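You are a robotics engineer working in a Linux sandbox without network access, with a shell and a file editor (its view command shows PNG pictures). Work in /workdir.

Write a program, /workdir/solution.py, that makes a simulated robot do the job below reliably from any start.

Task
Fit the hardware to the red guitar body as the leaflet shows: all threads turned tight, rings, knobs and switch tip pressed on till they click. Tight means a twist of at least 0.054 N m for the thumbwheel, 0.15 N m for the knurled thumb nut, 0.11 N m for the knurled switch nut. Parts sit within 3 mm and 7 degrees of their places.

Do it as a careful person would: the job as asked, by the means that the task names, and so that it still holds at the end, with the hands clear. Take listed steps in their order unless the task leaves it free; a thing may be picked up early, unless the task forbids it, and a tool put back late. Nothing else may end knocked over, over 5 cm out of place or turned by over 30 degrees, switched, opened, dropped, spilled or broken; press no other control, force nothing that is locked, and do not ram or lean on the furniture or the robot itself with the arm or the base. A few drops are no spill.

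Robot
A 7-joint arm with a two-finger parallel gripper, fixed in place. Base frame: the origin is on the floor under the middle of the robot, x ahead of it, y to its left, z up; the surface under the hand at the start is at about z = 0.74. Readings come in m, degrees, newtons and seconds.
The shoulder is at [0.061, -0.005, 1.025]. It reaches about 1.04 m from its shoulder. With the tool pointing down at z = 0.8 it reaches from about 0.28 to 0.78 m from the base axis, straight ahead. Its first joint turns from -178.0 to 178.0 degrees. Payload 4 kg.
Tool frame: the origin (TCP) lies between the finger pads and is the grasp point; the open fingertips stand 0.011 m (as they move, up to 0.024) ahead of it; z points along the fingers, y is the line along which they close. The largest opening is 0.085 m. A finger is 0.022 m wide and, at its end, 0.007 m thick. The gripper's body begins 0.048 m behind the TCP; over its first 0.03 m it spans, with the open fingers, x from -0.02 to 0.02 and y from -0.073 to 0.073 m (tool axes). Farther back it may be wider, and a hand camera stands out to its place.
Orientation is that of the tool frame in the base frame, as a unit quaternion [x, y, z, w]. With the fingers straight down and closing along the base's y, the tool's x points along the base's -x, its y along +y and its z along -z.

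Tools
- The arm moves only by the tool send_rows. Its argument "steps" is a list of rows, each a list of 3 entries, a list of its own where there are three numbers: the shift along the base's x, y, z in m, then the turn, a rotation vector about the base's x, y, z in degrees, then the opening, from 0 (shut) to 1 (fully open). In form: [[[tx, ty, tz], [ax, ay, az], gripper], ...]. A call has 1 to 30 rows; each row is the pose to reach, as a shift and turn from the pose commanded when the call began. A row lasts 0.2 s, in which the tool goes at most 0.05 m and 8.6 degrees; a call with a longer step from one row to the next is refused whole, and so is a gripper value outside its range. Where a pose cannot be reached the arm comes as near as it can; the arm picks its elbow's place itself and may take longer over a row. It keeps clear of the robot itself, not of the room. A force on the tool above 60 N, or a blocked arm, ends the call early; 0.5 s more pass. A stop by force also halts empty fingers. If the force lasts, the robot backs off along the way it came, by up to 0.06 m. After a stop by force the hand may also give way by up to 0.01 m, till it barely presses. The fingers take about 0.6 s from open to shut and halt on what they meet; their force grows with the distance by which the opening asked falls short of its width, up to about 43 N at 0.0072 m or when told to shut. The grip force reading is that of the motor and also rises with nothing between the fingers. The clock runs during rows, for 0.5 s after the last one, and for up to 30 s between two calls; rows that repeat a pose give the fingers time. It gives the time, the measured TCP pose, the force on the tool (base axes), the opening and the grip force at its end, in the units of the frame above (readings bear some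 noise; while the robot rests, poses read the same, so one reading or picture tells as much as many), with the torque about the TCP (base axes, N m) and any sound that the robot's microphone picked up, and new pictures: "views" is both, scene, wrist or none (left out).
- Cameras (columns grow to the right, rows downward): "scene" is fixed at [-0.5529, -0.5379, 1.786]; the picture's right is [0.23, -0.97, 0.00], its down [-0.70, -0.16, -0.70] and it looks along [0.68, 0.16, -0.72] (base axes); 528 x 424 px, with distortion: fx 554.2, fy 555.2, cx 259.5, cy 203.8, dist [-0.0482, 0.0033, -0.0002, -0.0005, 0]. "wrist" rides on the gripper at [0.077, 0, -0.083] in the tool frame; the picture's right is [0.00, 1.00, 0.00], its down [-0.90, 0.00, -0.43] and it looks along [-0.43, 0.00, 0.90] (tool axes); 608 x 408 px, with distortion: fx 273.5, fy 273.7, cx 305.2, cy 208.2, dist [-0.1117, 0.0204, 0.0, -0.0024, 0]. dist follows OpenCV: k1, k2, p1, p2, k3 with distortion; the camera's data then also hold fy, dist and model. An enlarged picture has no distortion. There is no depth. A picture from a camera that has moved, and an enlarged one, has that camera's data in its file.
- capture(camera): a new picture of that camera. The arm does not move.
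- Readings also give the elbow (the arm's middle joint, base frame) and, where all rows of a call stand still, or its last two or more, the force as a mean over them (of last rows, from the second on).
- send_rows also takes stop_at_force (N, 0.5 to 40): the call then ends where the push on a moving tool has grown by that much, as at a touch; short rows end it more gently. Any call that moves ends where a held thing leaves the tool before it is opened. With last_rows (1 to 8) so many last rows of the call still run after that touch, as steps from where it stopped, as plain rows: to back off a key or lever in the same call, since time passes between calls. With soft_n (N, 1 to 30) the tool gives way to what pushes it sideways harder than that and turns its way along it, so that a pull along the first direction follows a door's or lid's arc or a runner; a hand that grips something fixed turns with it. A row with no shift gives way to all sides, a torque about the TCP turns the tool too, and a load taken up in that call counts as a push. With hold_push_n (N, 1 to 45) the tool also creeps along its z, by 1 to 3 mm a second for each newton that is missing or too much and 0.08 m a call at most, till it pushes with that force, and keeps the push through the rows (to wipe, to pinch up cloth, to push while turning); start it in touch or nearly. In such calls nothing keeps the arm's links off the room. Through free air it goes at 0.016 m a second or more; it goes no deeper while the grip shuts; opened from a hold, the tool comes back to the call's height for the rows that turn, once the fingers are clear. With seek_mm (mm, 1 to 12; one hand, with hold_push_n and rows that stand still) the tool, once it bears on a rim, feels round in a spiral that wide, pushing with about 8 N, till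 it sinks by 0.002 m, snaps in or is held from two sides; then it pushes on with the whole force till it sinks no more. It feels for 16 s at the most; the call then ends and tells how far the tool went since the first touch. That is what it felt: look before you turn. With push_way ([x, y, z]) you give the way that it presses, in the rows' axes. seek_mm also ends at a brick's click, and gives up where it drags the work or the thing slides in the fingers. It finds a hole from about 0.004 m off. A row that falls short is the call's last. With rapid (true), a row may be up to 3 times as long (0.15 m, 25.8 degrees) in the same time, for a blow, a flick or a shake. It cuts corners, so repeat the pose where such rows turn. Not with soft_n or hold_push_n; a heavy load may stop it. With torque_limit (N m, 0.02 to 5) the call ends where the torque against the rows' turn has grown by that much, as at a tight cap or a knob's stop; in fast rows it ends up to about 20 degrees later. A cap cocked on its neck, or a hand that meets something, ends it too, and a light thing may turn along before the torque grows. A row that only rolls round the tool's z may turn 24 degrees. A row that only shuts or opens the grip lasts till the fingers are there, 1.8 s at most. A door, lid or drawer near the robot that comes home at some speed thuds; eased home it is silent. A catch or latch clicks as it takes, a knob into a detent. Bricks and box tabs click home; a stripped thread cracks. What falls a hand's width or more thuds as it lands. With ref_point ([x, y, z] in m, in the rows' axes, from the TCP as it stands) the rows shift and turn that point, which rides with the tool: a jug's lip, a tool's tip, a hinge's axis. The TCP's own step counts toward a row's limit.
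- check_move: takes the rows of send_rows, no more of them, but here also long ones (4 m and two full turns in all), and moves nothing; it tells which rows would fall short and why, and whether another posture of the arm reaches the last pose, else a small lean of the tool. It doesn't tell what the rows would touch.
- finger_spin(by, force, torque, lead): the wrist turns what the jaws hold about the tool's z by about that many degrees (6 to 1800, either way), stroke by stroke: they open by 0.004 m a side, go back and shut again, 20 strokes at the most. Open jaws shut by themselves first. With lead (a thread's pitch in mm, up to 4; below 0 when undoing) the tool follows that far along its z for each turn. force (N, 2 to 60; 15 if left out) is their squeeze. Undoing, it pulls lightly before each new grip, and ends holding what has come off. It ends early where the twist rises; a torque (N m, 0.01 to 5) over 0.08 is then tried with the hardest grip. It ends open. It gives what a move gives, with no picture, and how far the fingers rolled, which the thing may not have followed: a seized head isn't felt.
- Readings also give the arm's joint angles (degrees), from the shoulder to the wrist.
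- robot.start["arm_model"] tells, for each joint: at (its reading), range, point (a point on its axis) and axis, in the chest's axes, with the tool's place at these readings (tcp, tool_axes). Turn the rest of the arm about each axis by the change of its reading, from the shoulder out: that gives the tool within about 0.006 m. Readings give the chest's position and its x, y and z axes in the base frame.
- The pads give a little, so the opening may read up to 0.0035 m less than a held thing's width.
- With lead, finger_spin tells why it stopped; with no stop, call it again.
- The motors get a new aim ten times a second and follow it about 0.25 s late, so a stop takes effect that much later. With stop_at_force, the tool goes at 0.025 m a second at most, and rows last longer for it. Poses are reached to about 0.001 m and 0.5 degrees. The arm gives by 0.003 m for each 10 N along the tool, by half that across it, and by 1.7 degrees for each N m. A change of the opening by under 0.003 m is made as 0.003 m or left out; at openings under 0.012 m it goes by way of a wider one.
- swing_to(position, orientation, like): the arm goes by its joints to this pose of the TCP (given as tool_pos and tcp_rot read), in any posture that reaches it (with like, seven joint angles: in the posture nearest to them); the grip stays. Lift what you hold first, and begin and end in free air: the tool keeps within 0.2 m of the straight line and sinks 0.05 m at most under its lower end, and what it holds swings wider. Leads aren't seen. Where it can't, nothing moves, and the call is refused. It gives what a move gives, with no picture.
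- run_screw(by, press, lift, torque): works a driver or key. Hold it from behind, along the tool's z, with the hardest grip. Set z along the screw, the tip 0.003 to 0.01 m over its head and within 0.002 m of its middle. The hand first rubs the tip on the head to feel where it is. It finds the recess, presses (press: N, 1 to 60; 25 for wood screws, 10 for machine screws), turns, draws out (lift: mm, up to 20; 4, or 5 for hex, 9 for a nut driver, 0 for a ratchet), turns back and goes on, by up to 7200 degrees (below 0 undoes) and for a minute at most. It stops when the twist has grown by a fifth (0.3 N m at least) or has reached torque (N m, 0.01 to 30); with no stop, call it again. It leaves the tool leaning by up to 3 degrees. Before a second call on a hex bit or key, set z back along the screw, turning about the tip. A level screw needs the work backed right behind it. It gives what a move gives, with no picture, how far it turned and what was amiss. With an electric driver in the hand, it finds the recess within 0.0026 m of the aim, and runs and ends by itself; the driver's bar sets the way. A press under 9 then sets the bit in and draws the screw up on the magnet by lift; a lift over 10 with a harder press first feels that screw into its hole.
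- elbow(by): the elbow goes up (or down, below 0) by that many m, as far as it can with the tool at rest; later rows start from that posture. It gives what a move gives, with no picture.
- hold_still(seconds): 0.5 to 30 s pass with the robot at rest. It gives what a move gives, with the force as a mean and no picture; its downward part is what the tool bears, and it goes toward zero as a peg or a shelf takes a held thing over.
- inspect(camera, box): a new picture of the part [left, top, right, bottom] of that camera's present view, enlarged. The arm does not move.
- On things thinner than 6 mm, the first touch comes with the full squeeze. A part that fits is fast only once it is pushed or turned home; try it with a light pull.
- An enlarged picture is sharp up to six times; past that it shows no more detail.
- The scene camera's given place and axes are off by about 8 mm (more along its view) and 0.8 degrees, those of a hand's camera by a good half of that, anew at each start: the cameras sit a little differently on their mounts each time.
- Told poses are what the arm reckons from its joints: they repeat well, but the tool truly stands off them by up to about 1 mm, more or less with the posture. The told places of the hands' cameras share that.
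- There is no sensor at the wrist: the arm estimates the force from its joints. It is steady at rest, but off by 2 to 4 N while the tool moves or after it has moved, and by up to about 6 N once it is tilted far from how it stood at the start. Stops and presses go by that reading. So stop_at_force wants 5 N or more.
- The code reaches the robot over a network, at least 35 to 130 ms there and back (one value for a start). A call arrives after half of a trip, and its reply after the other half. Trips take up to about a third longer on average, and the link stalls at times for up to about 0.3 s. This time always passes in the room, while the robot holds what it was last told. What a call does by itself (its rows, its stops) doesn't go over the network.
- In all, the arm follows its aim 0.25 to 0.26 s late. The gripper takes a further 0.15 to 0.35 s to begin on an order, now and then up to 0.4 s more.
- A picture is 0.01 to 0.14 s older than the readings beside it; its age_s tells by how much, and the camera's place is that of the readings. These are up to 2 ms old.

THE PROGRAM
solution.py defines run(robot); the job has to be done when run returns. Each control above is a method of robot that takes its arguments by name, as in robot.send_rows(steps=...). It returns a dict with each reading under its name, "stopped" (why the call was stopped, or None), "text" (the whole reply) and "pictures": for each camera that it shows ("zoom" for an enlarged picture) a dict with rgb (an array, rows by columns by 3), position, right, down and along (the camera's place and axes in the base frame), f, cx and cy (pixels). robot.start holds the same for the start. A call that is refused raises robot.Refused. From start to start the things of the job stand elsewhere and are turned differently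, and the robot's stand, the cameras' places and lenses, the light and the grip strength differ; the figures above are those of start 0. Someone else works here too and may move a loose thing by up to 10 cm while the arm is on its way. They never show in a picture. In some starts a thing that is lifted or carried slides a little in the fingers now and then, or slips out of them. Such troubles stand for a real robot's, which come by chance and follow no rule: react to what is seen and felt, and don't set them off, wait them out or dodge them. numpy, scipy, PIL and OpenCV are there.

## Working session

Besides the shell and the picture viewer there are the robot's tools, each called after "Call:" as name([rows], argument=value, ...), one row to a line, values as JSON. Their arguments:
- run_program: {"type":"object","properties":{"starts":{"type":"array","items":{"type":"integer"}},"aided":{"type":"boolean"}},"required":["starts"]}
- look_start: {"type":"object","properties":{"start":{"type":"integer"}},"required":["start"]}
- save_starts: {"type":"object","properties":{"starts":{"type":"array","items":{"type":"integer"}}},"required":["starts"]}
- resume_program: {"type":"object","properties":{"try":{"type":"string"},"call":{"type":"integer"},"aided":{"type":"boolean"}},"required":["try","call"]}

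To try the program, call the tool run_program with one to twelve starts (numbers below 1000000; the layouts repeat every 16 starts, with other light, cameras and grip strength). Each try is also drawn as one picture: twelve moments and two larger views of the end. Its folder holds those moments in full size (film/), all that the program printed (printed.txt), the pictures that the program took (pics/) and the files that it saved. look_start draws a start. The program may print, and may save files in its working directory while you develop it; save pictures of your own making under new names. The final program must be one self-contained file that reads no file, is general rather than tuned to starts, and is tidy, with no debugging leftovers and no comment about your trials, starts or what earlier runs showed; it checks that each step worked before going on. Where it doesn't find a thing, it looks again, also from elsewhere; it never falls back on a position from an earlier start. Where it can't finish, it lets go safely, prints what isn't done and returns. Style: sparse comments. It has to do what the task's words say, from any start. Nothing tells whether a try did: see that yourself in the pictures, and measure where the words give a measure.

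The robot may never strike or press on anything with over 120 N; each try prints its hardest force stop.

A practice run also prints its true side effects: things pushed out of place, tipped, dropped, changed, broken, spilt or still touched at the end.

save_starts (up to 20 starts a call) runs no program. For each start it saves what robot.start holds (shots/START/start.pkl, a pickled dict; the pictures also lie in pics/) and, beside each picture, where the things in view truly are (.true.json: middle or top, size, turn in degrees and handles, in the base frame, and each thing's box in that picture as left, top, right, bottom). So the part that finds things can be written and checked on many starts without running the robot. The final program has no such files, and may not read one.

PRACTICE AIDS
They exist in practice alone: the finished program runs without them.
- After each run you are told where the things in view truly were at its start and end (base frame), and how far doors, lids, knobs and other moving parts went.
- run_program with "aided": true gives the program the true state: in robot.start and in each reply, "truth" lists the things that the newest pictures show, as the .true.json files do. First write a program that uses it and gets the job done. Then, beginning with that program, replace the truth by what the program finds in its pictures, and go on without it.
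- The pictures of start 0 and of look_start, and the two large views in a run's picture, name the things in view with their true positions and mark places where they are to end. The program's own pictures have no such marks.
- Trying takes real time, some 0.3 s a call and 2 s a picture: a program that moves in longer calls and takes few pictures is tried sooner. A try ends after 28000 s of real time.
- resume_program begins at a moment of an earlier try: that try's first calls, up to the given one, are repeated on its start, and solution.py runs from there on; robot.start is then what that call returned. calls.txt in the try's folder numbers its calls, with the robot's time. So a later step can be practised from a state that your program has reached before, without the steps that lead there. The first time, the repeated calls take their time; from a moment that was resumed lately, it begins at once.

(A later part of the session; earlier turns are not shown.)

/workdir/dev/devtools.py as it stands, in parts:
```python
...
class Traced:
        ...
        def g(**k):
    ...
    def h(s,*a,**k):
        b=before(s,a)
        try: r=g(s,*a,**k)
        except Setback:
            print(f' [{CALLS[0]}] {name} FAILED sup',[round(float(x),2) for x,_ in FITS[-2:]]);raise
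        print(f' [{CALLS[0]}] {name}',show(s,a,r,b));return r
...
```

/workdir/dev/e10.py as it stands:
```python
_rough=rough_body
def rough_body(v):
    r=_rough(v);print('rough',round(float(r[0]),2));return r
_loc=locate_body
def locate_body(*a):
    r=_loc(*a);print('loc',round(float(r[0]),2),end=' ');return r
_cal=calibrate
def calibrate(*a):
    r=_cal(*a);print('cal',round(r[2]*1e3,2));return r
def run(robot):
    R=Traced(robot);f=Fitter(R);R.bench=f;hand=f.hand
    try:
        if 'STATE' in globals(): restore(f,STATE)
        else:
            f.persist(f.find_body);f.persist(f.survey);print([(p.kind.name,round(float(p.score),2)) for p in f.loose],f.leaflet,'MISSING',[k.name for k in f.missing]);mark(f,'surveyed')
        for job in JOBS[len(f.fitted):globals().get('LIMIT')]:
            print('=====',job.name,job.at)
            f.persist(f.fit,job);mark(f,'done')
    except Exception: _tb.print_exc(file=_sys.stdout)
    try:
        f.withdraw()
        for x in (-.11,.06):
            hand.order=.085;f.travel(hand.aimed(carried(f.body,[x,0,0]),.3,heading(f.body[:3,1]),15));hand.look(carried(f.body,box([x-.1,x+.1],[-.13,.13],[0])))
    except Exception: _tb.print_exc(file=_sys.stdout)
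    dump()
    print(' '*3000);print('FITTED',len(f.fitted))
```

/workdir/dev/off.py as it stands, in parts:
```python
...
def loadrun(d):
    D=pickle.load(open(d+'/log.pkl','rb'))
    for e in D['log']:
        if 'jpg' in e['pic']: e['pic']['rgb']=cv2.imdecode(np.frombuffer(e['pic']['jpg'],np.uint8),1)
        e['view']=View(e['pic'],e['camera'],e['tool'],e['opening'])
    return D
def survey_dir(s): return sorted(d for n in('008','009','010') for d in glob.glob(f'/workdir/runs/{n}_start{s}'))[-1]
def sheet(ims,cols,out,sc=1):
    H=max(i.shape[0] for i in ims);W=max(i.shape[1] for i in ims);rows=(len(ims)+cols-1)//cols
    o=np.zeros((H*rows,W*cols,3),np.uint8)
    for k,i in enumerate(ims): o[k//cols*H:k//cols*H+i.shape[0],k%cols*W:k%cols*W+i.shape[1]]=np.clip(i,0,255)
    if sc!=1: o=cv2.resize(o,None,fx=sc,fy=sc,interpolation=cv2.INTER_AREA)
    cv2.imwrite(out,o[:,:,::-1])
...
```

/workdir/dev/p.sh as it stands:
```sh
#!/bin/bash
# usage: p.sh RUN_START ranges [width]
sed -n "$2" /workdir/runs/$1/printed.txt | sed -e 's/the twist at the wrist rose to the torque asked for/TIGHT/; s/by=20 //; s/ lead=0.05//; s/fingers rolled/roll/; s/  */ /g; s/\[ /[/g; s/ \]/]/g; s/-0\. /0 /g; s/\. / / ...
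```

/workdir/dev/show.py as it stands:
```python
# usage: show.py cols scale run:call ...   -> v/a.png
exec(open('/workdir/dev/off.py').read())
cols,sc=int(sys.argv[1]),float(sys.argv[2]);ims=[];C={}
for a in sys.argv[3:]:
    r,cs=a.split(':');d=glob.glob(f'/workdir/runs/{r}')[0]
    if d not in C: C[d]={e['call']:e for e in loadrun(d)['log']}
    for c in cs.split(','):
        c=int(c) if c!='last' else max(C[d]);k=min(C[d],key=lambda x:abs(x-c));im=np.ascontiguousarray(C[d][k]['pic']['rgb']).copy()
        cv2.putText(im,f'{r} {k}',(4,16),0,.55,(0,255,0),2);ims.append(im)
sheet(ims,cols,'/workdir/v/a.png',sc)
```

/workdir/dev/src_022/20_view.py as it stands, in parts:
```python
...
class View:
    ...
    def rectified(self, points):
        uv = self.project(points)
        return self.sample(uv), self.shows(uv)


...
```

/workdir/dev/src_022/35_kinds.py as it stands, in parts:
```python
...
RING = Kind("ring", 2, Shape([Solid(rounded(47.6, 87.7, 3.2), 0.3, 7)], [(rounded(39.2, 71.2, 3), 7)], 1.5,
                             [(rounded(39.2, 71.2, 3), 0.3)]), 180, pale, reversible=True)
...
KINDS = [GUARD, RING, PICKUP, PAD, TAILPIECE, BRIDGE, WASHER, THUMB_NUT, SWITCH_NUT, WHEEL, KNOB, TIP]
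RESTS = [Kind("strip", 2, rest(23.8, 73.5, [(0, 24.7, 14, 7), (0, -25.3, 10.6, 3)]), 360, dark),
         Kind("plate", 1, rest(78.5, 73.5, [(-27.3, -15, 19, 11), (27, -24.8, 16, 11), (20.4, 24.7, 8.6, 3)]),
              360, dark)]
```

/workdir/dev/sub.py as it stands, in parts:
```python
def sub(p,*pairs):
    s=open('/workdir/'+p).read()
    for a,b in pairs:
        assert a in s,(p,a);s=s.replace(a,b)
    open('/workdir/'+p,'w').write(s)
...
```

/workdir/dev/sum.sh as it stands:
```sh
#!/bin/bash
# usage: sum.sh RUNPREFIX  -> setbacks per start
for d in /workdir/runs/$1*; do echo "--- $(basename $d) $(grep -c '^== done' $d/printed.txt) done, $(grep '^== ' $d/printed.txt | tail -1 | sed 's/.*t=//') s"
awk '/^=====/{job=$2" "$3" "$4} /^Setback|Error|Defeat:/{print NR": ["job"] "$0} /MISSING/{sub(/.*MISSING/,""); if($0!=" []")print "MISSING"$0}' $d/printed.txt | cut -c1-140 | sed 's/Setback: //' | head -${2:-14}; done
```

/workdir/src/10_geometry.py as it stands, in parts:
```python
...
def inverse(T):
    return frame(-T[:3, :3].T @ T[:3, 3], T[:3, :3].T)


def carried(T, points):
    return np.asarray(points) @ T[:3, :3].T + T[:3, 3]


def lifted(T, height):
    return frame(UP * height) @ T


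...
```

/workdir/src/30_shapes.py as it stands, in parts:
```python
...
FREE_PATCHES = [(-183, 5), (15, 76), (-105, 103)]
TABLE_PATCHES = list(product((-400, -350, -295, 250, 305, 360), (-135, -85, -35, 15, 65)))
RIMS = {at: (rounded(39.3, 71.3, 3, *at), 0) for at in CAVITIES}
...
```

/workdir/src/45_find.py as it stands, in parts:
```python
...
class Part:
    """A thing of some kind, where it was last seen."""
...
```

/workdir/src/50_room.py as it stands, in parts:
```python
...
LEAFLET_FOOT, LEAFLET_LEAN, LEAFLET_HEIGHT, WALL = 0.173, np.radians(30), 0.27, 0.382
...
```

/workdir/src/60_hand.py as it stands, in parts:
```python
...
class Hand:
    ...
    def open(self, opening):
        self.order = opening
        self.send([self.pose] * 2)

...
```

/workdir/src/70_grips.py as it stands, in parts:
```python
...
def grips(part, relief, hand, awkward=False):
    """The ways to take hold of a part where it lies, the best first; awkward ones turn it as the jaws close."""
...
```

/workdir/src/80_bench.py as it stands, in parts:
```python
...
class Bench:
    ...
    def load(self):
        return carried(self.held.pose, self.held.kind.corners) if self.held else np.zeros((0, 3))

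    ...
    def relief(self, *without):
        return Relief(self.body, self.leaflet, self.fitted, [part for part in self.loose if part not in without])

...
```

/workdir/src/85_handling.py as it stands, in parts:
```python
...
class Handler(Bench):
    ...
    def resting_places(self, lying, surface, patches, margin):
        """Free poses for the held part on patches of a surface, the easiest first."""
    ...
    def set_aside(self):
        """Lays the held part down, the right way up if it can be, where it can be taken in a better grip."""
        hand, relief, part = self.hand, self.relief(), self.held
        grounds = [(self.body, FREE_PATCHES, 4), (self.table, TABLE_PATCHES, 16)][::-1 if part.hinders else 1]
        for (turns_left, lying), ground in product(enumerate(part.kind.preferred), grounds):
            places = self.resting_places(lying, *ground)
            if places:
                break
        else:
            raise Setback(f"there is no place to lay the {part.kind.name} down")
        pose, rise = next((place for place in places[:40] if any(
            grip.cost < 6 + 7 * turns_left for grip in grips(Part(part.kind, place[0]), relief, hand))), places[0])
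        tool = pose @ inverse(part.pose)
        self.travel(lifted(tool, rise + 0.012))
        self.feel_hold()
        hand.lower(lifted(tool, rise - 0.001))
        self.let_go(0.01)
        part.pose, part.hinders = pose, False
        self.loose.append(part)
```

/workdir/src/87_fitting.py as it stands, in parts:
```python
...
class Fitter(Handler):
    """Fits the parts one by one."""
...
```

```bash
cd /workdir; dev/p.sh 024_start6 '1,70p' 170
```

```text
===== thumbwheel (-89, -37)
 [97] watch [-401.9 -27.2 8.2] rot[40.8 19 -124.9] sup 0.82
 [100] watch [-402 -28 6.8] rot[40.4 18.8 -124.9] sup 0.87
 [100] hindrance ring
 [103] watch [-412.3 -41.5 0.9] rot[0.2 0 -129.4] sup 0.90
 [106] watch [-412.3 -41.4 0.9] rot[0.4 0.1 -129.4] sup 0.89
 [107] approach ring final=False risk=0.0 cost=8.0 tilt=0 width=48 open=59 held=[24 0 21.9]
 #109 stop8 p[-393.6 -56.8 -23.1] F[0.2 -0.3 1] w59.6 j7=10 
 [111] grasp w=48.1 g=44
 #113 stop7 p[-99.5 80.7 25] F[0.7 -0.3 4.1] w48.1 j7=11 
 [116] set_aside [-105 103 0] rot[0 0 -165]
 [119] watch [-401.1 -28.6 1.4] rot[0 0 104.6] sup 0.80
 [122] watch [-401 -28.5 1.6] rot[0 0 98.3] sup 0.82
 [122] hindrance None
 [125] watch [-400.9 -28.6 1.5] rot[0 0 135.7] sup 0.79
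 [126] approach thumbwheel final=True risk=0.6 cost=1.1 tilt=0 width=18 open=29 held=[0 0 24.3]
 #128 stop8 p[-400.3 -28.3 -19.7] F[-0.1 0 1.3] w28.9 j7=-27 
 [130] grasp w=16.3 g=33
 [132] check_hold shift [-0.1 -0.1 -0] rot [0 0 -0] sup [0.95, 0.95, 0.95] w=16.3
 [133] sight_body [-0.2 -0.3] sup 0.92 0.92
 #137 stop7 p[-89.3 -37.5 30.1] F[0.1 -0.1 0.4] w16.3 j7=22 row 17: touch 
 [137] insert foot [0.2 -0.5 2] rot[0.2 -0.1 0.1]
 #143 stop7 p[-89.1 -37.6 25.7] F[-0.3 -0.2 0.7] w23.7 j7=4 
 #159 fing by=14 torque=0.14 p[-88.9 -37 26.5] F[0.5 -0.7 -0.4] w26.3 j7=-17 TIGHT {'roll': 2.0, 'strokes': 2}
 #163 fing by=14 torque=0.14 p[-88.9 -37.3 25.4] F[-0.2 -0.4 0] w26.6 j7=-18 TIGHT {'roll': 2.0, 'strokes': 2}
 [166] tighten True calls 27
 [167] sits True [-0.2 0.1 0.6] rot[0.5 0.4 0.2] sup 0.89
== done at call 167 t=419
 
FITTED 2
```

```bash
cd /workdir && python3 - <<'E'
exec(open('/workdir/dev/sub.py').read())
sub('src/30_shapes.py',('TABLE_PATCHES = list(product((-400, -350, -295, 250, 305, 360), (-135, -85, -35, 15, 65)))',
 'TABLE_PATCHES = [*product(range(-415, -270, 28), range(-145, 210, 32)), *product(range(240, 381, 28), range(-145, 60, 32))]'))
sub('src/85_handling.py',('TABLE_PATCHES, 16)','TABLE_PATCHES, 13)'))
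E
cat > /tmp/t.py <<'E'
exec(open('/workdir/dev/off.py').read())
K={k.name:k for k in KINDS+RESTS}
class R_: pass
for s in (6,4,11,14,5,12):
    D=pickle.load(open(survey_dir(s)+'/log.pkl','rb'));body=D['body']
    r=R_();r.start=pickle.load(open(f'/workdir/shots/{s}/start.pkl','rb'));f=Fitter(r);h=f.hand
    f.loose=[Part(K[n],lifted(P,.001)) for n,P,c,sc in pickle.load(open(f'/workdir/v/find{s}.pkl','rb'))]
    f.leaflet=(-.231,.19);f.body=lifted(body,.001);t0=time.time()
    o=[p for p in f.loose if p.kind is RING][0];g=grips(o,f.relief(o),h)[0];f.loose.remove(o);o.pose=g.held;f.held=o;h.reply=dict(h.reply,grip_width=g.width)
    pl=f.resting_places(o.kind.lying,f.table,TABLE_PATCHES,13)
    print(s,len(pl),[(carried(inverse(f.body),p[0][:3,3])*1e3).round()[:2] for p in pl[:3]],round(time.time()-t0,1))
E
python3 /tmp/t.py; ./mk.sh dev/devtools.py dev/e10.py
```

```text
6 68 [array([240., -17.]), array([240.,  15.]), array([240.,  47.])] 0.5
4 20 [array([240., -17.]), array([240., -17.]), array([240., -17.])] 0.5
11 3 [array([-303.,  207.]), array([-331.,  207.]), array([-303.,  207.])] 0.5
14 0 [] 0.4
5 56 [array([240.,  15.]), array([240., -17.]), array([ 352., -145.])] 0.5
12 50 [array([-303.,  143.]), array([-275.,  143.]), array([-303.,  143.])] 0.4
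```

Call:
run_program(starts=[20,22,26,30,27,28])

```text
start 20: the program ran to its end; ended at 2070 s after 892 calls; force stops 0; side effects: none; picture: runs/025_start20/film.png
truly, at the start (base frame, m): pickup pad middle [0.422, -0.417, 0.744], turned 178.0 degrees; silver pickup middle [0.748, -0.551, 0.751], turned -81.0 degrees; pickup pad middle [0.348, 0.105, 0.744], turned 29.0 degrees; black pickup middle [0.409, 0.243, 0.751], turned 111.0 degrees; guitar bridge middle [0.787, 0.209, 0.747], turned 66.0 degrees; tailpiece middle [0.636, 0.202, 0.747], turned 66.0 degrees; switch washer middle [0.556, -0.511, 0.746], turned -94.0 degrees; pickguard middle [0.653, -0.446, 0.749], turned -88.0 degrees; pickup ring middle [0.507, -0.535, 0.745], turned 60.0 degrees; pickup ring middle [0.445, 0.127, 0.743], turned 145.0 degrees; thumbwheel middle [0.493, 0.184, 0.744], turned -95.0 degrees; knurled thumb nut middle [0.559, 0.108, 0.745], turned 10.0 degrees; thumbwheel middle [0.509, 0.227, 0.744], turned -81.0 degrees; knurled thumb nut middle [0.66, 0.275, 0.745], turned -115.0 degrees; gold knob middle [0.382, -0.501, 0.747], turned 127.0 degrees; gold knob middle [0.626, 0.117, 0.747], turned 166.0 degrees
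truly, at the end (base frame, m): silver pickup middle [0.524, -0.216, 0.785], turned 90.0 degrees; black pickup middle [0.524, -0.126, 0.785], turned 90.0 degrees; guitar bridge middle [0.524, -0.082, 0.801], turned 90.0 degrees; tailpiece middle [0.524, -0.038, 0.795], turned 90.0 degrees; switch washer middle [0.616, -0.3, 0.787], turned -75.0 degrees; pickguard middle [0.45, -0.22, 0.794], turned -90.0 degrees; pickup ring middle [0.524, -0.126, 0.79], turned 90.0 degrees; pickup ring middle [0.524, -0.216, 0.79], turned 90.0 degrees; thumbwheel middle [0.487, -0.082, 0.792], turned -121.0 degrees; knurled thumb nut middle [0.483, -0.038, 0.801], turned -26.0 degrees; thumbwheel middle [0.561, -0.082, 0.792], turned -109.0 degrees; knurled thumb nut middle [0.565, -0.038, 0.801], turned -153.0 degrees; gold knob middle [0.432, -0.136, 0.795], turned 160.0 degrees; gold knob middle [0.411, -0.088, 0.795], turned 138.0 degrees; black knob middle [0.44, 0.006, 0.795], turned 148.0 degrees; black knob middle [0.411, -0.037, 0.795], turned 66.0 degrees
                                                                                                                                                                                                                                                                                                                                                                                                                                                                                                                                                                                                                                                                                                                                                                                                                                                                                                                                                                                                                                                                                                                                                                                                                                                                                                                                                                                   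                                                                                                                                                                                                                                                                                                                                                                                                                                                                                                                                                                                                                                                                                                                                                                                                                                                                                                                                                                                                                                                                                                                                                                                                      
FITTED 20

start 22: the program ran to its end; ended at 1951 s after 871 calls; force stops 0; side effects: none; picture: runs/025_start22/film.png
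truly, at the start (base frame, m): pickup pad middle [0.657, 0.363, 0.744], turned 32.0 degrees; silver pickup middle [0.42, 0.09, 0.751], turned -30.0 degrees; pickup pad middle [0.073, 0.79, 0.744], turned -44.0 degrees; black pickup middle [-0.071, 0.615, 0.751], turned -144.0 degrees; guitar bridge middle [0.182, 0.788, 0.747], turned 9.0 degrees; tailpiece middle [0.283, 0.84, 0.747], turned -178.0 degrees; switch washer middle [0.552, 0.21, 0.749], turned -45.0 degrees; pickguard middle [0.602, 0.322, 0.749], turned -45.0 degrees; pickup ring middle [0.48, 0.237, 0.743], turned -56.0 degrees; pickup ring middle [-0.007, 0.689, 0.744], turned 1.0 degrees; thumbwheel middle [0.034, 0.643, 0.751], turned -45.0 degrees; knurled thumb nut middle [0.004, 0.464, 0.745], turned 118.0 degrees; thumbwheel middle [0.008, 0.691, 0.748], turned -54.0 degrees; knurled thumb nut middle [0.169, 0.665, 0.745], turned -130.0 degrees; gold knob middle [0.584, 0.264, 0.748], turned -58.0 degrees; gold knob middle [0.027, 0.58, 0.747], turned -10.0 degrees
truly, at the end (base frame, m): silver pickup middle [0.344, 0.395, 0.785], turned -45.0 degrees; pickup pad middle [0.345, 0.394, 0.77], turned -44.0 degrees; black pickup middle [0.28, 0.458, 0.785], turned 135.0 degrees; guitar bridge middle [0.249, 0.488, 0.801], turned -45.0 degrees; tailpiece middle [0.216, 0.52, 0.795], turned -44.0 degrees; switch washer middle [0.47, 0.402, 0.787], turned 7.0 degrees; pickguard middle [0.296, 0.339, 0.794], turned -45.0 degrees; pickup ring middle [0.28, 0.458, 0.79], turned -45.0 degrees; pickup ring middle [0.345, 0.395, 0.79], turned -45.0 degrees; thumbwheel middle [0.275, 0.515, 0.792], turned -114.0 degrees; knurled thumb nut middle [0.246, 0.549, 0.801], turned 71.0 degrees; thumbwheel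 middle [0.223, 0.462, 0.792], turned -27.0 degrees; knurled thumb nut middle [0.189, 0.49, 0.801], turned -144.0 degrees; gold knob middle [0.223, 0.385, 0.795], turned -18.0 degrees; gold knob middle [0.174, 0.404, 0.795], turned -35.0 degrees; black knob middle [0.127, 0.49, 0.795], turned 51.0 degrees
                                                                                                                                                                                                                                                                                                                                                                                                                                                                                                                                                                                                                                                                                                                                                                                                                                                                                                                                                                                                                                                                                                                                                                                                                                                                                                                                                                                                                                                                                                                                                                                                                                                                                                                                                                                                                                                                                                                                                                                                                                                                                                                                                                             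                                                                                                                                                                                                                                                                                                                                                                                                            
FITTED 20

start 26: the program ran to its end; ended at 2987 s after 1398 calls; force stops 0; side effects: none; picture: runs/025_start26/film.png
truly, at the start (base frame, m): pickup pad middle [0.117, -0.692, 0.744], turned -42.0 degrees; silver pickup middle [0.035, -0.605, 0.751], turned 48.0 degrees; pickup pad middle [0.545, -0.177, 0.744], turned -152.0 degrees; black pickup middle [0.575, -0.09, 0.751], turned 70.0 degrees; guitar bridge middle [0.758, -0.147, 0.747], turned -122.0 degrees; tailpiece middle [0.802, -0.423, 0.747], turned -173.0 degrees; switch washer middle [0.21, -0.694, 0.749], turned -135.0 degrees; pickguard middle [0.322, -0.743, 0.749], turned -135.0 degrees; pickup ring middle [0.173, -0.619, 0.743], turned 59.0 degrees; pickup ring middle [0.61, -0.257, 0.743], turned -133.0 degrees; thumbwheel middle [0.643, -0.176, 0.751], turned -135.0 degrees; knurled thumb nut middle [0.763, -0.298, 0.745], turned 173.0 degrees; thumbwheel middle [0.695, -0.156, 0.744], turned -144.0 degrees; knurled thumb nut middle [0.489, -0.121, 0.745], turned -83.0 degrees; gold knob middle [0.209, -0.409, 0.747], turned -18.0 degrees; gold knob middle [0.716, -0.274, 0.747], turned -8.0 degrees
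truly, at the end (base frame, m): silver pickup middle [0.395, -0.488, 0.785], turned 45.0 degrees; pickup pad middle [0.395, -0.488, 0.77], turned -136.0 degrees; black pickup middle [0.46, -0.425, 0.785], turned 45.0 degrees; guitar bridge middle [0.49, -0.394, 0.801], turned -135.0 degrees; tailpiece middle [0.521, -0.364, 0.795], turned -135.0 degrees; switch washer middle [0.401, -0.614, 0.787], turned -119.0 degrees; pickguard middle [0.34, -0.439, 0.794], turned -135.0 degrees; pickup ring middle [0.459, -0.426, 0.79], turned 45.0 degrees; pickup ring middle [0.395, -0.489, 0.79], turned 45.0 degrees; thumbwheel middle [0.465, -0.368, 0.792], turned -74.0 degrees; knurled thumb nut middle [0.493, -0.335, 0.801], turned 153.0 degrees; thumbwheel middle [0.517, -0.421, 0.792], turned -176.0 degrees; knurled thumb nut middle [0.551, -0.393, 0.801], turned -115.0 degrees; gold knob middle [0.387, -0.367, 0.795], turned 7.0 degrees; gold knob middle [0.407, -0.319, 0.795], turned -26.0 degrees; black knob middle [0.494, -0.273, 0.795], turned 46.0 degrees
                                                                                                                                                                                                                                                                                                                                                                                                                                                                                                                                                                                                                                                                                                                                                                                                                                                                                                                                                                                                                                                                                                                                                                                                                                                                                                                                                                             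                                                                                                                                                                                                                                                                                                                                                                                                                                                                                                                                                                                                                                                                                                                                                                                                                                                                                                                                                                                                                                                                                                                                                                                                            
FITTED 20

start 30: the program ran to its end; ended at 1925 s after 832 calls; force stops 0; side effects: none; picture: runs/025_start30/film.png
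truly, at the start (base frame, m): pickup pad middle [0.172, -0.551, 0.744], turned -136.0 degrees; silver pickup middle [0.079, -0.565, 0.751], turned -37.0 degrees; pickup pad middle [0.551, -0.165, 0.744], turned 131.0 degrees; black pickup middle [0.616, -0.1, 0.751], turned 138.0 degrees; guitar bridge middle [0.636, -0.312, 0.747], turned -135.0 degrees; tailpiece middle [0.764, -0.289, 0.747], turned 49.0 degrees; switch washer middle [0.208, -0.717, 0.746], turned -133.0 degrees; pickguard middle [0.322, -0.743, 0.749], turned -135.0 degrees; pickup ring middle [0.233, -0.643, 0.743], turned 33.0 degrees; pickup ring middle [0.659, -0.224, 0.744], turned -91.0 degrees; thumbwheel middle [0.643, -0.176, 0.751], turned -135.0 degrees; knurled thumb nut middle [0.416, -0.189, 0.745], turned 54.0 degrees; thumbwheel middle [0.679, -0.14, 0.751], turned -143.0 degrees; knurled thumb nut middle [0.519, -0.118, 0.745], turned 132.0 degrees; gold knob middle [0.114, -0.62, 0.747], turned -18.0 degrees; gold knob middle [0.722, -0.322, 0.747], turned -113.0 degrees
truly, at the end (base frame, m): silver pickup middle [0.394, -0.487, 0.785], turned 45.0 degrees; pickup pad middle [0.394, -0.487, 0.77], turned 46.0 degrees; black pickup middle [0.458, -0.423, 0.785], turned 45.0 degrees; guitar bridge middle [0.488, -0.392, 0.801], turned -135.0 degrees; tailpiece middle [0.52, -0.36, 0.795], turned 45.0 degrees; switch washer middle [0.401, -0.611, 0.787], turned -105.0 degrees; pickguard middle [0.339, -0.438, 0.794], turned -135.0 degrees; pickup ring middle [0.458, -0.423, 0.79], turned 45.0 degrees; pickup ring middle [0.394, -0.487, 0.79], turned -135.0 degrees; thumbwheel middle [0.462, -0.366, 0.792], turned -103.0 degrees; knurled thumb nut middle [0.491, -0.332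, 0.801], turned 31.0 degrees; thumbwheel middle [0.515, -0.418, 0.792], turned -166.0 degrees; knurled thumb nut middle [0.549, -0.389, 0.801], turned 96.0 degrees; gold knob middle [0.404, -0.317, 0.795], turned 29.0 degrees; gold knob middle [0.385, -0.366, 0.795], turned -144.0 degrees; black knob middle [0.44, -0.28, 0.795], turned -23.0 degrees
                                                                                                                                                                                                                                                                                                                                                                                                                                                                                                                                                                                                                                                                                                                                                                                                                                                                                                                                                                                                                                                                                                                                                                                                                                                                                                                                                                                                                                                                                                                                                                                                                                                                                                                                                                                                                                                                                                                                                                                                                                                                                                                               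                                                                                                                                                                                                                                                                                                                                                                                                                                                          
FITTED 20

start 27: the program ran to its end; ended at 1893 s after 841 calls; force stops 0; side effects: none; picture: runs/025_start27/film.png
truly, at the start (base frame, m): pickup pad middle [0.149, -0.51, 0.744], turned -38.0 degrees; silver pickup middle [0.068, -0.56, 0.751], turned -118.0 degrees; pickup pad middle [0.454, -0.107, 0.744], turned -136.0 degrees; black pickup middle [0.505, -0.011, 0.751], turned -16.0 degrees; guitar bridge middle [0.531, -0.186, 0.747], turned -144.0 degrees; tailpiece middle [0.699, -0.237, 0.747], turned -67.0 degrees; switch washer middle [0.164, -0.613, 0.749], turned -135.0 degrees; pickguard middle [0.257, -0.676, 0.749], turned -138.0 degrees; pickup ring middle [0.195, -0.598, 0.744], turned 94.0 degrees; pickup ring middle [0.612, -0.032, 0.744], turned 83.0 degrees; thumbwheel middle [0.572, -0.105, 0.751], turned -135.0 degrees; knurled thumb nut middle [0.589, -0.238, 0.745], turned 94.0 degrees; thumbwheel middle [0.625, -0.083, 0.744], turned -136.0 degrees; knurled thumb nut middle [0.335, -0.127, 0.745], turned -163.0 degrees; gold knob middle [-0.037, -0.551, 0.747], turned -47.0 degrees; gold knob middle [0.683, -0.138, 0.747], turned -17.0 degrees
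truly, at the end (base frame, m): pickup pad middle [0.323, -0.417, 0.77], turned 45.0 degrees; silver pickup middle [0.324, -0.416, 0.785], turned -135.0 degrees; black pickup middle [0.388, -0.353, 0.785], turned -135.0 degrees; guitar bridge middle [0.419, -0.322, 0.801], turned -135.0 degrees; tailpiece middle [0.451, -0.291, 0.795], turned -135.0 degrees; switch washer middle [0.329, -0.54, 0.787], turned 178.0 degrees; pickguard middle [0.269, -0.367, 0.794], turned -136.0 degrees; pickup ring middle [0.388, -0.353, 0.79], turned 45.0 degrees; pickup ring middle [0.324, -0.416, 0.79], turned 45.0 degrees; thumbwheel middle [0.445, -0.348, 0.792], turned -103.0 degrees; knurled thumb nut middle [0.422, -0.262, 0.801], turned 38.0 degrees; thumbwheel middle [0.393, -0.295, 0.792], turned -117.0 degrees; knurled thumb nut middle [0.479, -0.32, 0.801], turned 170.0 degrees; gold knob middle [0.316, -0.294, 0.795], turned 12.0 degrees; gold knob middle [0.335, -0.246, 0.795], turned -44.0 degrees; black knob middle [0.422, -0.2, 0.795], turned 13.0 degrees
                                                                                                                                                                                                                                                                                                                                                                                                                                                                                                                                                                                                                                                                                                                                                                                                                                                                                                                                                                                                                                                                                                                                                                                                                                                                                                                                                                             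                                                                                                                                                                                                                                                                                                                                                                                                                                                                                                                                                                                                                                                                                                                                                                                                                                                                                                                                                                                                                                                                                                                                                                                                            
FITTED 20

start 28: the program ran to its end; ended at 2455 s after 1081 calls; force stops 0; side effects: none; picture: runs/025_start28/film.png
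truly, at the start (base frame, m): pickup pad middle [0.541, -0.42, 0.744], turned 104.0 degrees; silver pickup middle [0.435, -0.452, 0.751], turned -87.0 degrees; pickup pad middle [0.383, 0.123, 0.744], turned -90.0 degrees; black pickup middle [0.359, 0.215, 0.751], turned 9.0 degrees; guitar bridge middle [0.802, 0.189, 0.747], turned 49.0 degrees; tailpiece middle [0.768, 0.116, 0.747], turned -74.0 degrees; switch washer middle [0.549, -0.513, 0.746], turned -85.0 degrees; pickguard middle [0.653, -0.448, 0.749], turned -90.0 degrees; pickup ring middle [0.772, -0.488, 0.743], turned 85.0 degrees; pickup ring middle [0.495, 0.101, 0.743], turned -87.0 degrees; thumbwheel middle [0.479, 0.18, 0.751], turned -90.0 degrees; knurled thumb nut middle [0.41, 0.227, 0.745], turned 88.0 degrees; thumbwheel middle [0.494, 0.229, 0.744], turned -99.0 degrees; knurled thumb nut middle [0.344, 0.15, 0.745], turned -172.0 degrees; gold knob middle [0.355, -0.421, 0.747], turned -125.0 degrees; gold knob middle [0.675, 0.211, 0.747], turned -89.0 degrees
truly, at the end (base frame, m): silver pickup middle [0.523, -0.214, 0.785], turned -90.0 degrees; black pickup middle [0.522, -0.124, 0.785], turned -90.0 degrees; guitar bridge middle [0.522, -0.08, 0.801], turned 90.0 degrees; tailpiece middle [0.521, -0.036, 0.795], turned -90.0 degrees; switch washer middle [0.615, -0.297, 0.787], turned 140.0 degrees; pickguard middle [0.449, -0.219, 0.794], turned -90.0 degrees; pickup ring middle [0.522, -0.124, 0.79], turned -90.0 degrees; pickup ring middle [0.523, -0.214, 0.79], turned 90.0 degrees; thumbwheel middle [0.559, -0.08, 0.792], turned -110.0 degrees; knurled thumb nut middle [0.562, -0.036, 0.801], turned 37.0 degrees; thumbwheel middle [0.485, -0.08, 0.792], turned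 -104.0 degrees; knurled thumb nut middle [0.48, -0.037, 0.801], turned 61.0 degrees; gold knob middle [0.409, -0.087, 0.795], turned -82.0 degrees; gold knob middle [0.43, -0.135, 0.795], turned -125.0 degrees; black knob middle [0.437, 0.007, 0.795], turned 4.0 degrees; black knob middle [0.408, -0.036, 0.795], turned 28.0 degrees
                                                                                                                                                                                                                                                                                                                                                                                                                                                                                                                                                                                                                                                                                                                                                                                                                                                                                                                                                                                                                                                                                                                                                                                                                                                                                                                                                                                                                                                                                                                                                                                                                                                                                                                                                                                                                                                                                                                                                                                                                                                                                                                                                 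                                                                                                                                                                                                                                                                                                                                                                                                                                        
FITTED 20
```

```bash
cd /workdir; cp -r src dev/src_025; dev/sum.sh 025 14; grep -c "hindrance [a-z]" runs/025*/printed.txt; grep -h -i "crack\|thud" runs/025*/printed.txt | cut -c1-140 | head; python3 dev/show.py 3 0.75 025_start20:last 025_start22:last 025_start26:last 025_start30:last 025_start27:last 025_start28:last
```

```text
--- 025_start20 20 done, 2063 s
219: [ring (45, 0)] the arm was held up on its way (stopped in row 16: the held thing left the tool; the commanded pose is now the 
220: [ring (45, 0)] the ring has slipped out of the fingers.
254: [bridge (-89, 0)] the bridge was not gripped.
266: [bridge (-89, 0)] the arm was held up on its way (stopped in row 13: the held thing left the tool; the commanded pose is now t
267: [bridge (-89, 0)] the bridge has slipped out of the fingers.
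--- 025_start22 20 done, 1943 s
MISSING ['thumbwheel']
39: [thumbwheel (-89, -37)] the thumbwheel is not where it was.
80: [tailpiece (-133, 0)] the tailpiece was not gripped.
--- 025_start26 20 done, 2979 s
176: [pad (-45, 0)] the arm was held up on its way (stopped in row 14: the held thing left the tool; the commanded pose is now the 
177: [pad (-45, 0)] the pad has slipped out of the fingers.
188: [pad (-45, 0)] the arm was held up on its way (stopped in row 22: the held thing left the tool; the commanded pose is now the 
189: [pad (-45, 0)] the pad has slipped out of the fingers.
229: [pad (45, 0)] the arm was held up on its way (stopped in row 9: the held thing left the tool; the commanded pose is now the me
230: [pad (45, 0)] the pad has slipped out of the fingers.
254: [black pickup (-45,] the arm was held up on its way (stopped in row 8: the held thing left the tool; the commanded pose is now
255: [black pickup (-45,] the pickup has slipped out of the fingers.
269: [black pickup (-45,] the pickup is not where it was.
410: [pickguard (48.8, -73.3)] the pickguard was not gripped.
--- 025_start27 20 done, 1886 s
65: [tailpiece (-133, 0)] the tailpiece is not where it was.
--- 025_start28 20 done, 2447 s
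165: [pad (45, 0)] the pad has slipped out of the fingers.
283: [ring (45, 0)] the arm was held up on its way (stopped in row 10: the held thing left the tool; the commanded pose is now the 
284: [ring (45, 0)] the ring has slipped out of the fingers.
--- 025_start30 20 done, 1918 s
211: [pickguard (48.8, -73.3)] the pickguard was not gripped.
runs/025_start20/printed.txt:1
runs/025_start22/printed.txt:1
runs/025_start26/printed.txt:0
runs/025_start27/printed.txt:0
runs/025_start28/printed.txt:0
runs/025_start30/printed.txt:0
```

View /workdir/runs/025_start26/film.png

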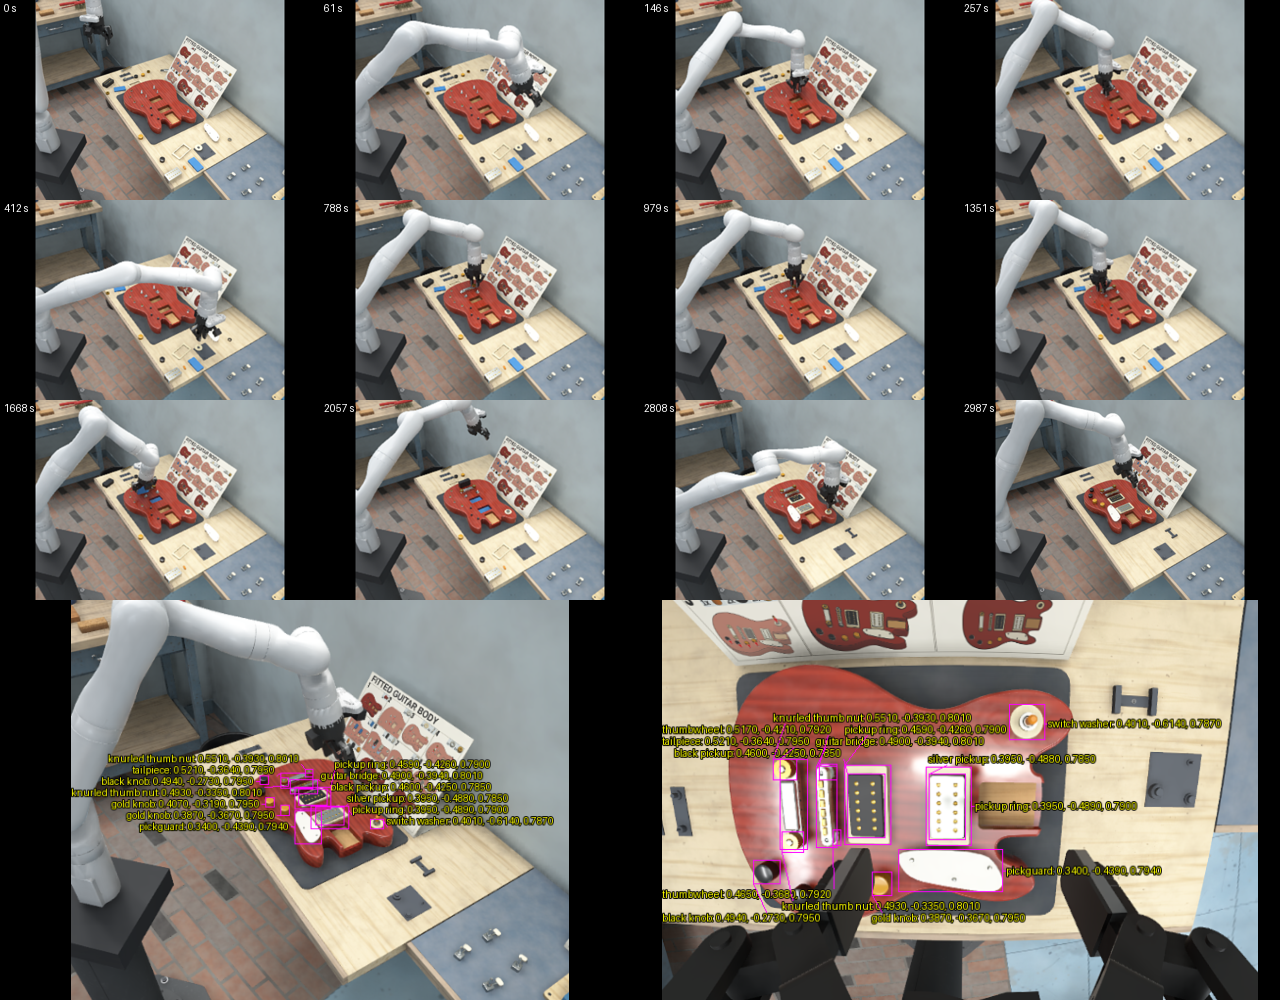

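```bash
cd /workdir && for r in runs/025*; do echo -n "$(basename $r) "; grep -o "tighten [A-Za-z]* calls [0-9]*" $r/printed.txt | awk '{printf "%s%s ",substr($2,1,1),$4}'; echo; done; dev/p.sh 025_start22 '74,90p' 130; echo; dev/p.sh 025_start30 '204,222p' 130; echo;  dev/p.sh 025_start20 '248,264p' 130
```

```text
025_start20 T41 T27 T37 T94 T110 
025_start22 T27 T27 T37 T96 T89 
025_start26 T27 T46 T37 T111 T111 
025_start27 T27 T27 T42 T104 T94 
025_start28 T27 T27 T42 T129 T101 
025_start30 T26 T27 T37 T103 T89 
===== tailpiece (-133, 0)
 [196] hindrance None
 [200] watch [-313.9 269.8 0.4] rot[-0.1 0.2 46.7] sup 0.93
 [201] approach tailpiece final=False risk=3.0 cost=17.3 tilt=54 width=58 open=85 held=[-18.5 0 23]
 #203 stop8 p[-316.4 263 -16.9] F[0.4 -3 1.2] w85.3 j7=-88 
 [204] grasp FAILED sup [0.93, 0.93]
Setback: the tailpiece was not gripped.
 suspect n=20 top=0.96 score=0.93 at [-318.6 278.1 -38.6] z.up=1.00
 [219] hunt [-318.7 278 0] found [('tailpiece', '[-318.2 278.5 0.2] rot[4.8 2.2 -139.8]', 0.93)]
 [219] scan [-313.9 269.9 0] found [('tailpiece', '[-318.2 278.5 0.2] rot[4.8 2.2 -139.8]', 0.93)]
 [219] hindrance None
 [223] watch [-318.2 278.6 0.3] rot[0 0.1 40.1] sup 0.83
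 [224] approach tailpiece final=False risk=4.0 cost=17.8 tilt=38 width=18 open=39 held=[-23.9 0 15.6]
 #226 stop8 p[-326.9 284.1 -19] F[1.4 -2.2 0.6] w38.5 j7=-43 
 [228] grasp w=19.2 g=52
 #231 stop7 p[-96 105 26.9] F[-0.4 -0.7 2] w19.2 j7=-120 
 [233] set_aside [-105 103 0] rot[0 0 105]

== done at call 593 t=1515
===== pickguard (48.8, -73.3)
 [593] hindrance None
 [596] watch [277.5 130.4 8.4] rot[0 0 0] sup 0.98
 [597] approach pickguard final=False risk=3.0 cost=14.2 tilt=30 width=46 open=63 held=[-7.6 2 19.2]
 #599 stop8 p[275.2 132.4 -17] F[0.7 2.1 0.1] w62.7 j7=-65 
 [600] grasp FAILED sup [0.97, 0.98]
Setback: the pickguard was not gripped.
 suspect n=20 top=0.99 score=0.89 at [281 127.1 -35.9] z.up=1.00
 [616] hunt [280.6 126.8 0] found [('pickguard', '[281 127.1 8.9] rot[-1.9 0.2 6.4]', 0.89)]
 [616] scan [277.5 130.4 0] found [('pickguard', '[281 127.1 8.9] rot[-1.9 0.2 6.4]', 0.89)]
 [616] hindrance None
 [620] watch [280.8 126.7 8.3] rot[-0.1 0.1 6.4] sup 0.97
 [621] approach pickguard final=False risk=0.0 cost=9.8 tilt=30 width=41 open=52 held=[9.8 2.2 29.9]
 #623 stop8 p[257.3 128.6 -17.5] F[-1.1 1.4 0.1] w51.8 j7=-74 
 #624 stop8 p[257.2 128.9 -16.2] F[-1.1 0.7 0.6] w51.8 j7=-73 
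 [626] grasp w=41.9 g=42
 #629 stop7 p[-124.2 89.7 25.2] F[0.1 2.7 3.7] w41.9 j7=-88 
 [632] set_aside [-105 103 0] rot[0 0 45]

===== bridge (-89, 0)
 [690] hindrance None
 [695] watch [-380.2 262.7 -0.1] rot[0 0 156] sup 0.90
 [696] approach bridge final=False risk=0.0 cost=7.8 tilt=10 width=12 open=23 held=[-3.2 0 27.3]
 #698 stop8 p[-381.1 261.1 -18.9] F[-0.1 0.3 0.4] w22.8 j7=-47 
 [699] grasp FAILED sup [0.9, 0.9]
Setback: the bridge was not gripped.
 suspect n=20 top=0.95 score=0.89 at [-350.9 325.1 -39.9] z.up=1.00
 [715] hunt [-351 324.4 0] found [('bridge', '[-351.1 325 -0.3] rot[-0.8 1.7 -23.9]', 0.89)]
 [715] scan [-380.2 262.7 0] found [('bridge', '[-351.1 325 -0.3] rot[-0.8 1.7 -23.9]', 0.89)]
 [715] hindrance None
 [719] watch [-350.7 324.9 0.1] rot[0 0.2 -24] sup 0.81
 [720] approach bridge final=False risk=0.0 cost=8.8 tilt=30 width=12 open=23 held=[-10.5 0 26.5]
 #722 stop8 p[-352.4 321 -17.1] F[1.3 1.3 1.8] w22.8 j7=-56 
 #723 stop8 p[-352.4 321 -18] F[0.6 0.2 0.7] w22.8 j7=-57 
 [725] grasp w=12.8 g=37
 #726 send p[-365.1 45.7 -1.7] F[1.2 2 -0.3] w3.2 j7=-85 row 13: the held thing left the tool 
```

```bash
cd /workdir && python3 - <<'E'
exec(open('/workdir/dev/off.py').read())
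ims=[]
for s in range(16):
    D=loadrun(survey_dir(s));table=lifted(D['body'],-.045)
    xs=np.arange(-.235,.22,.001);t=np.arange(.3,0,-.001)
    X,T=np.meshgrid(xs,t);P=np.stack([X,.175+T*np.sin(LEAFLET_LEAN),T*np.cos(LEAFLET_LEAN)],-1)
    best=None
    for e in D['log']:
        rgb,seen=e['view'].rectified(carried(table,P))
        if best is None or seen.mean()>best[0]: best=(seen.mean(),rgb*seen[...,None],e['tag'])
    im=np.ascontiguousarray(best[1].astype(np.uint8));cv2.putText(im,str(s),(5,25),0,.8,(0,255,0),2);ims.append(im)
sheet(ims,4,'/workdir/v/a.png',.85)
E
```

```text
(no output)
```

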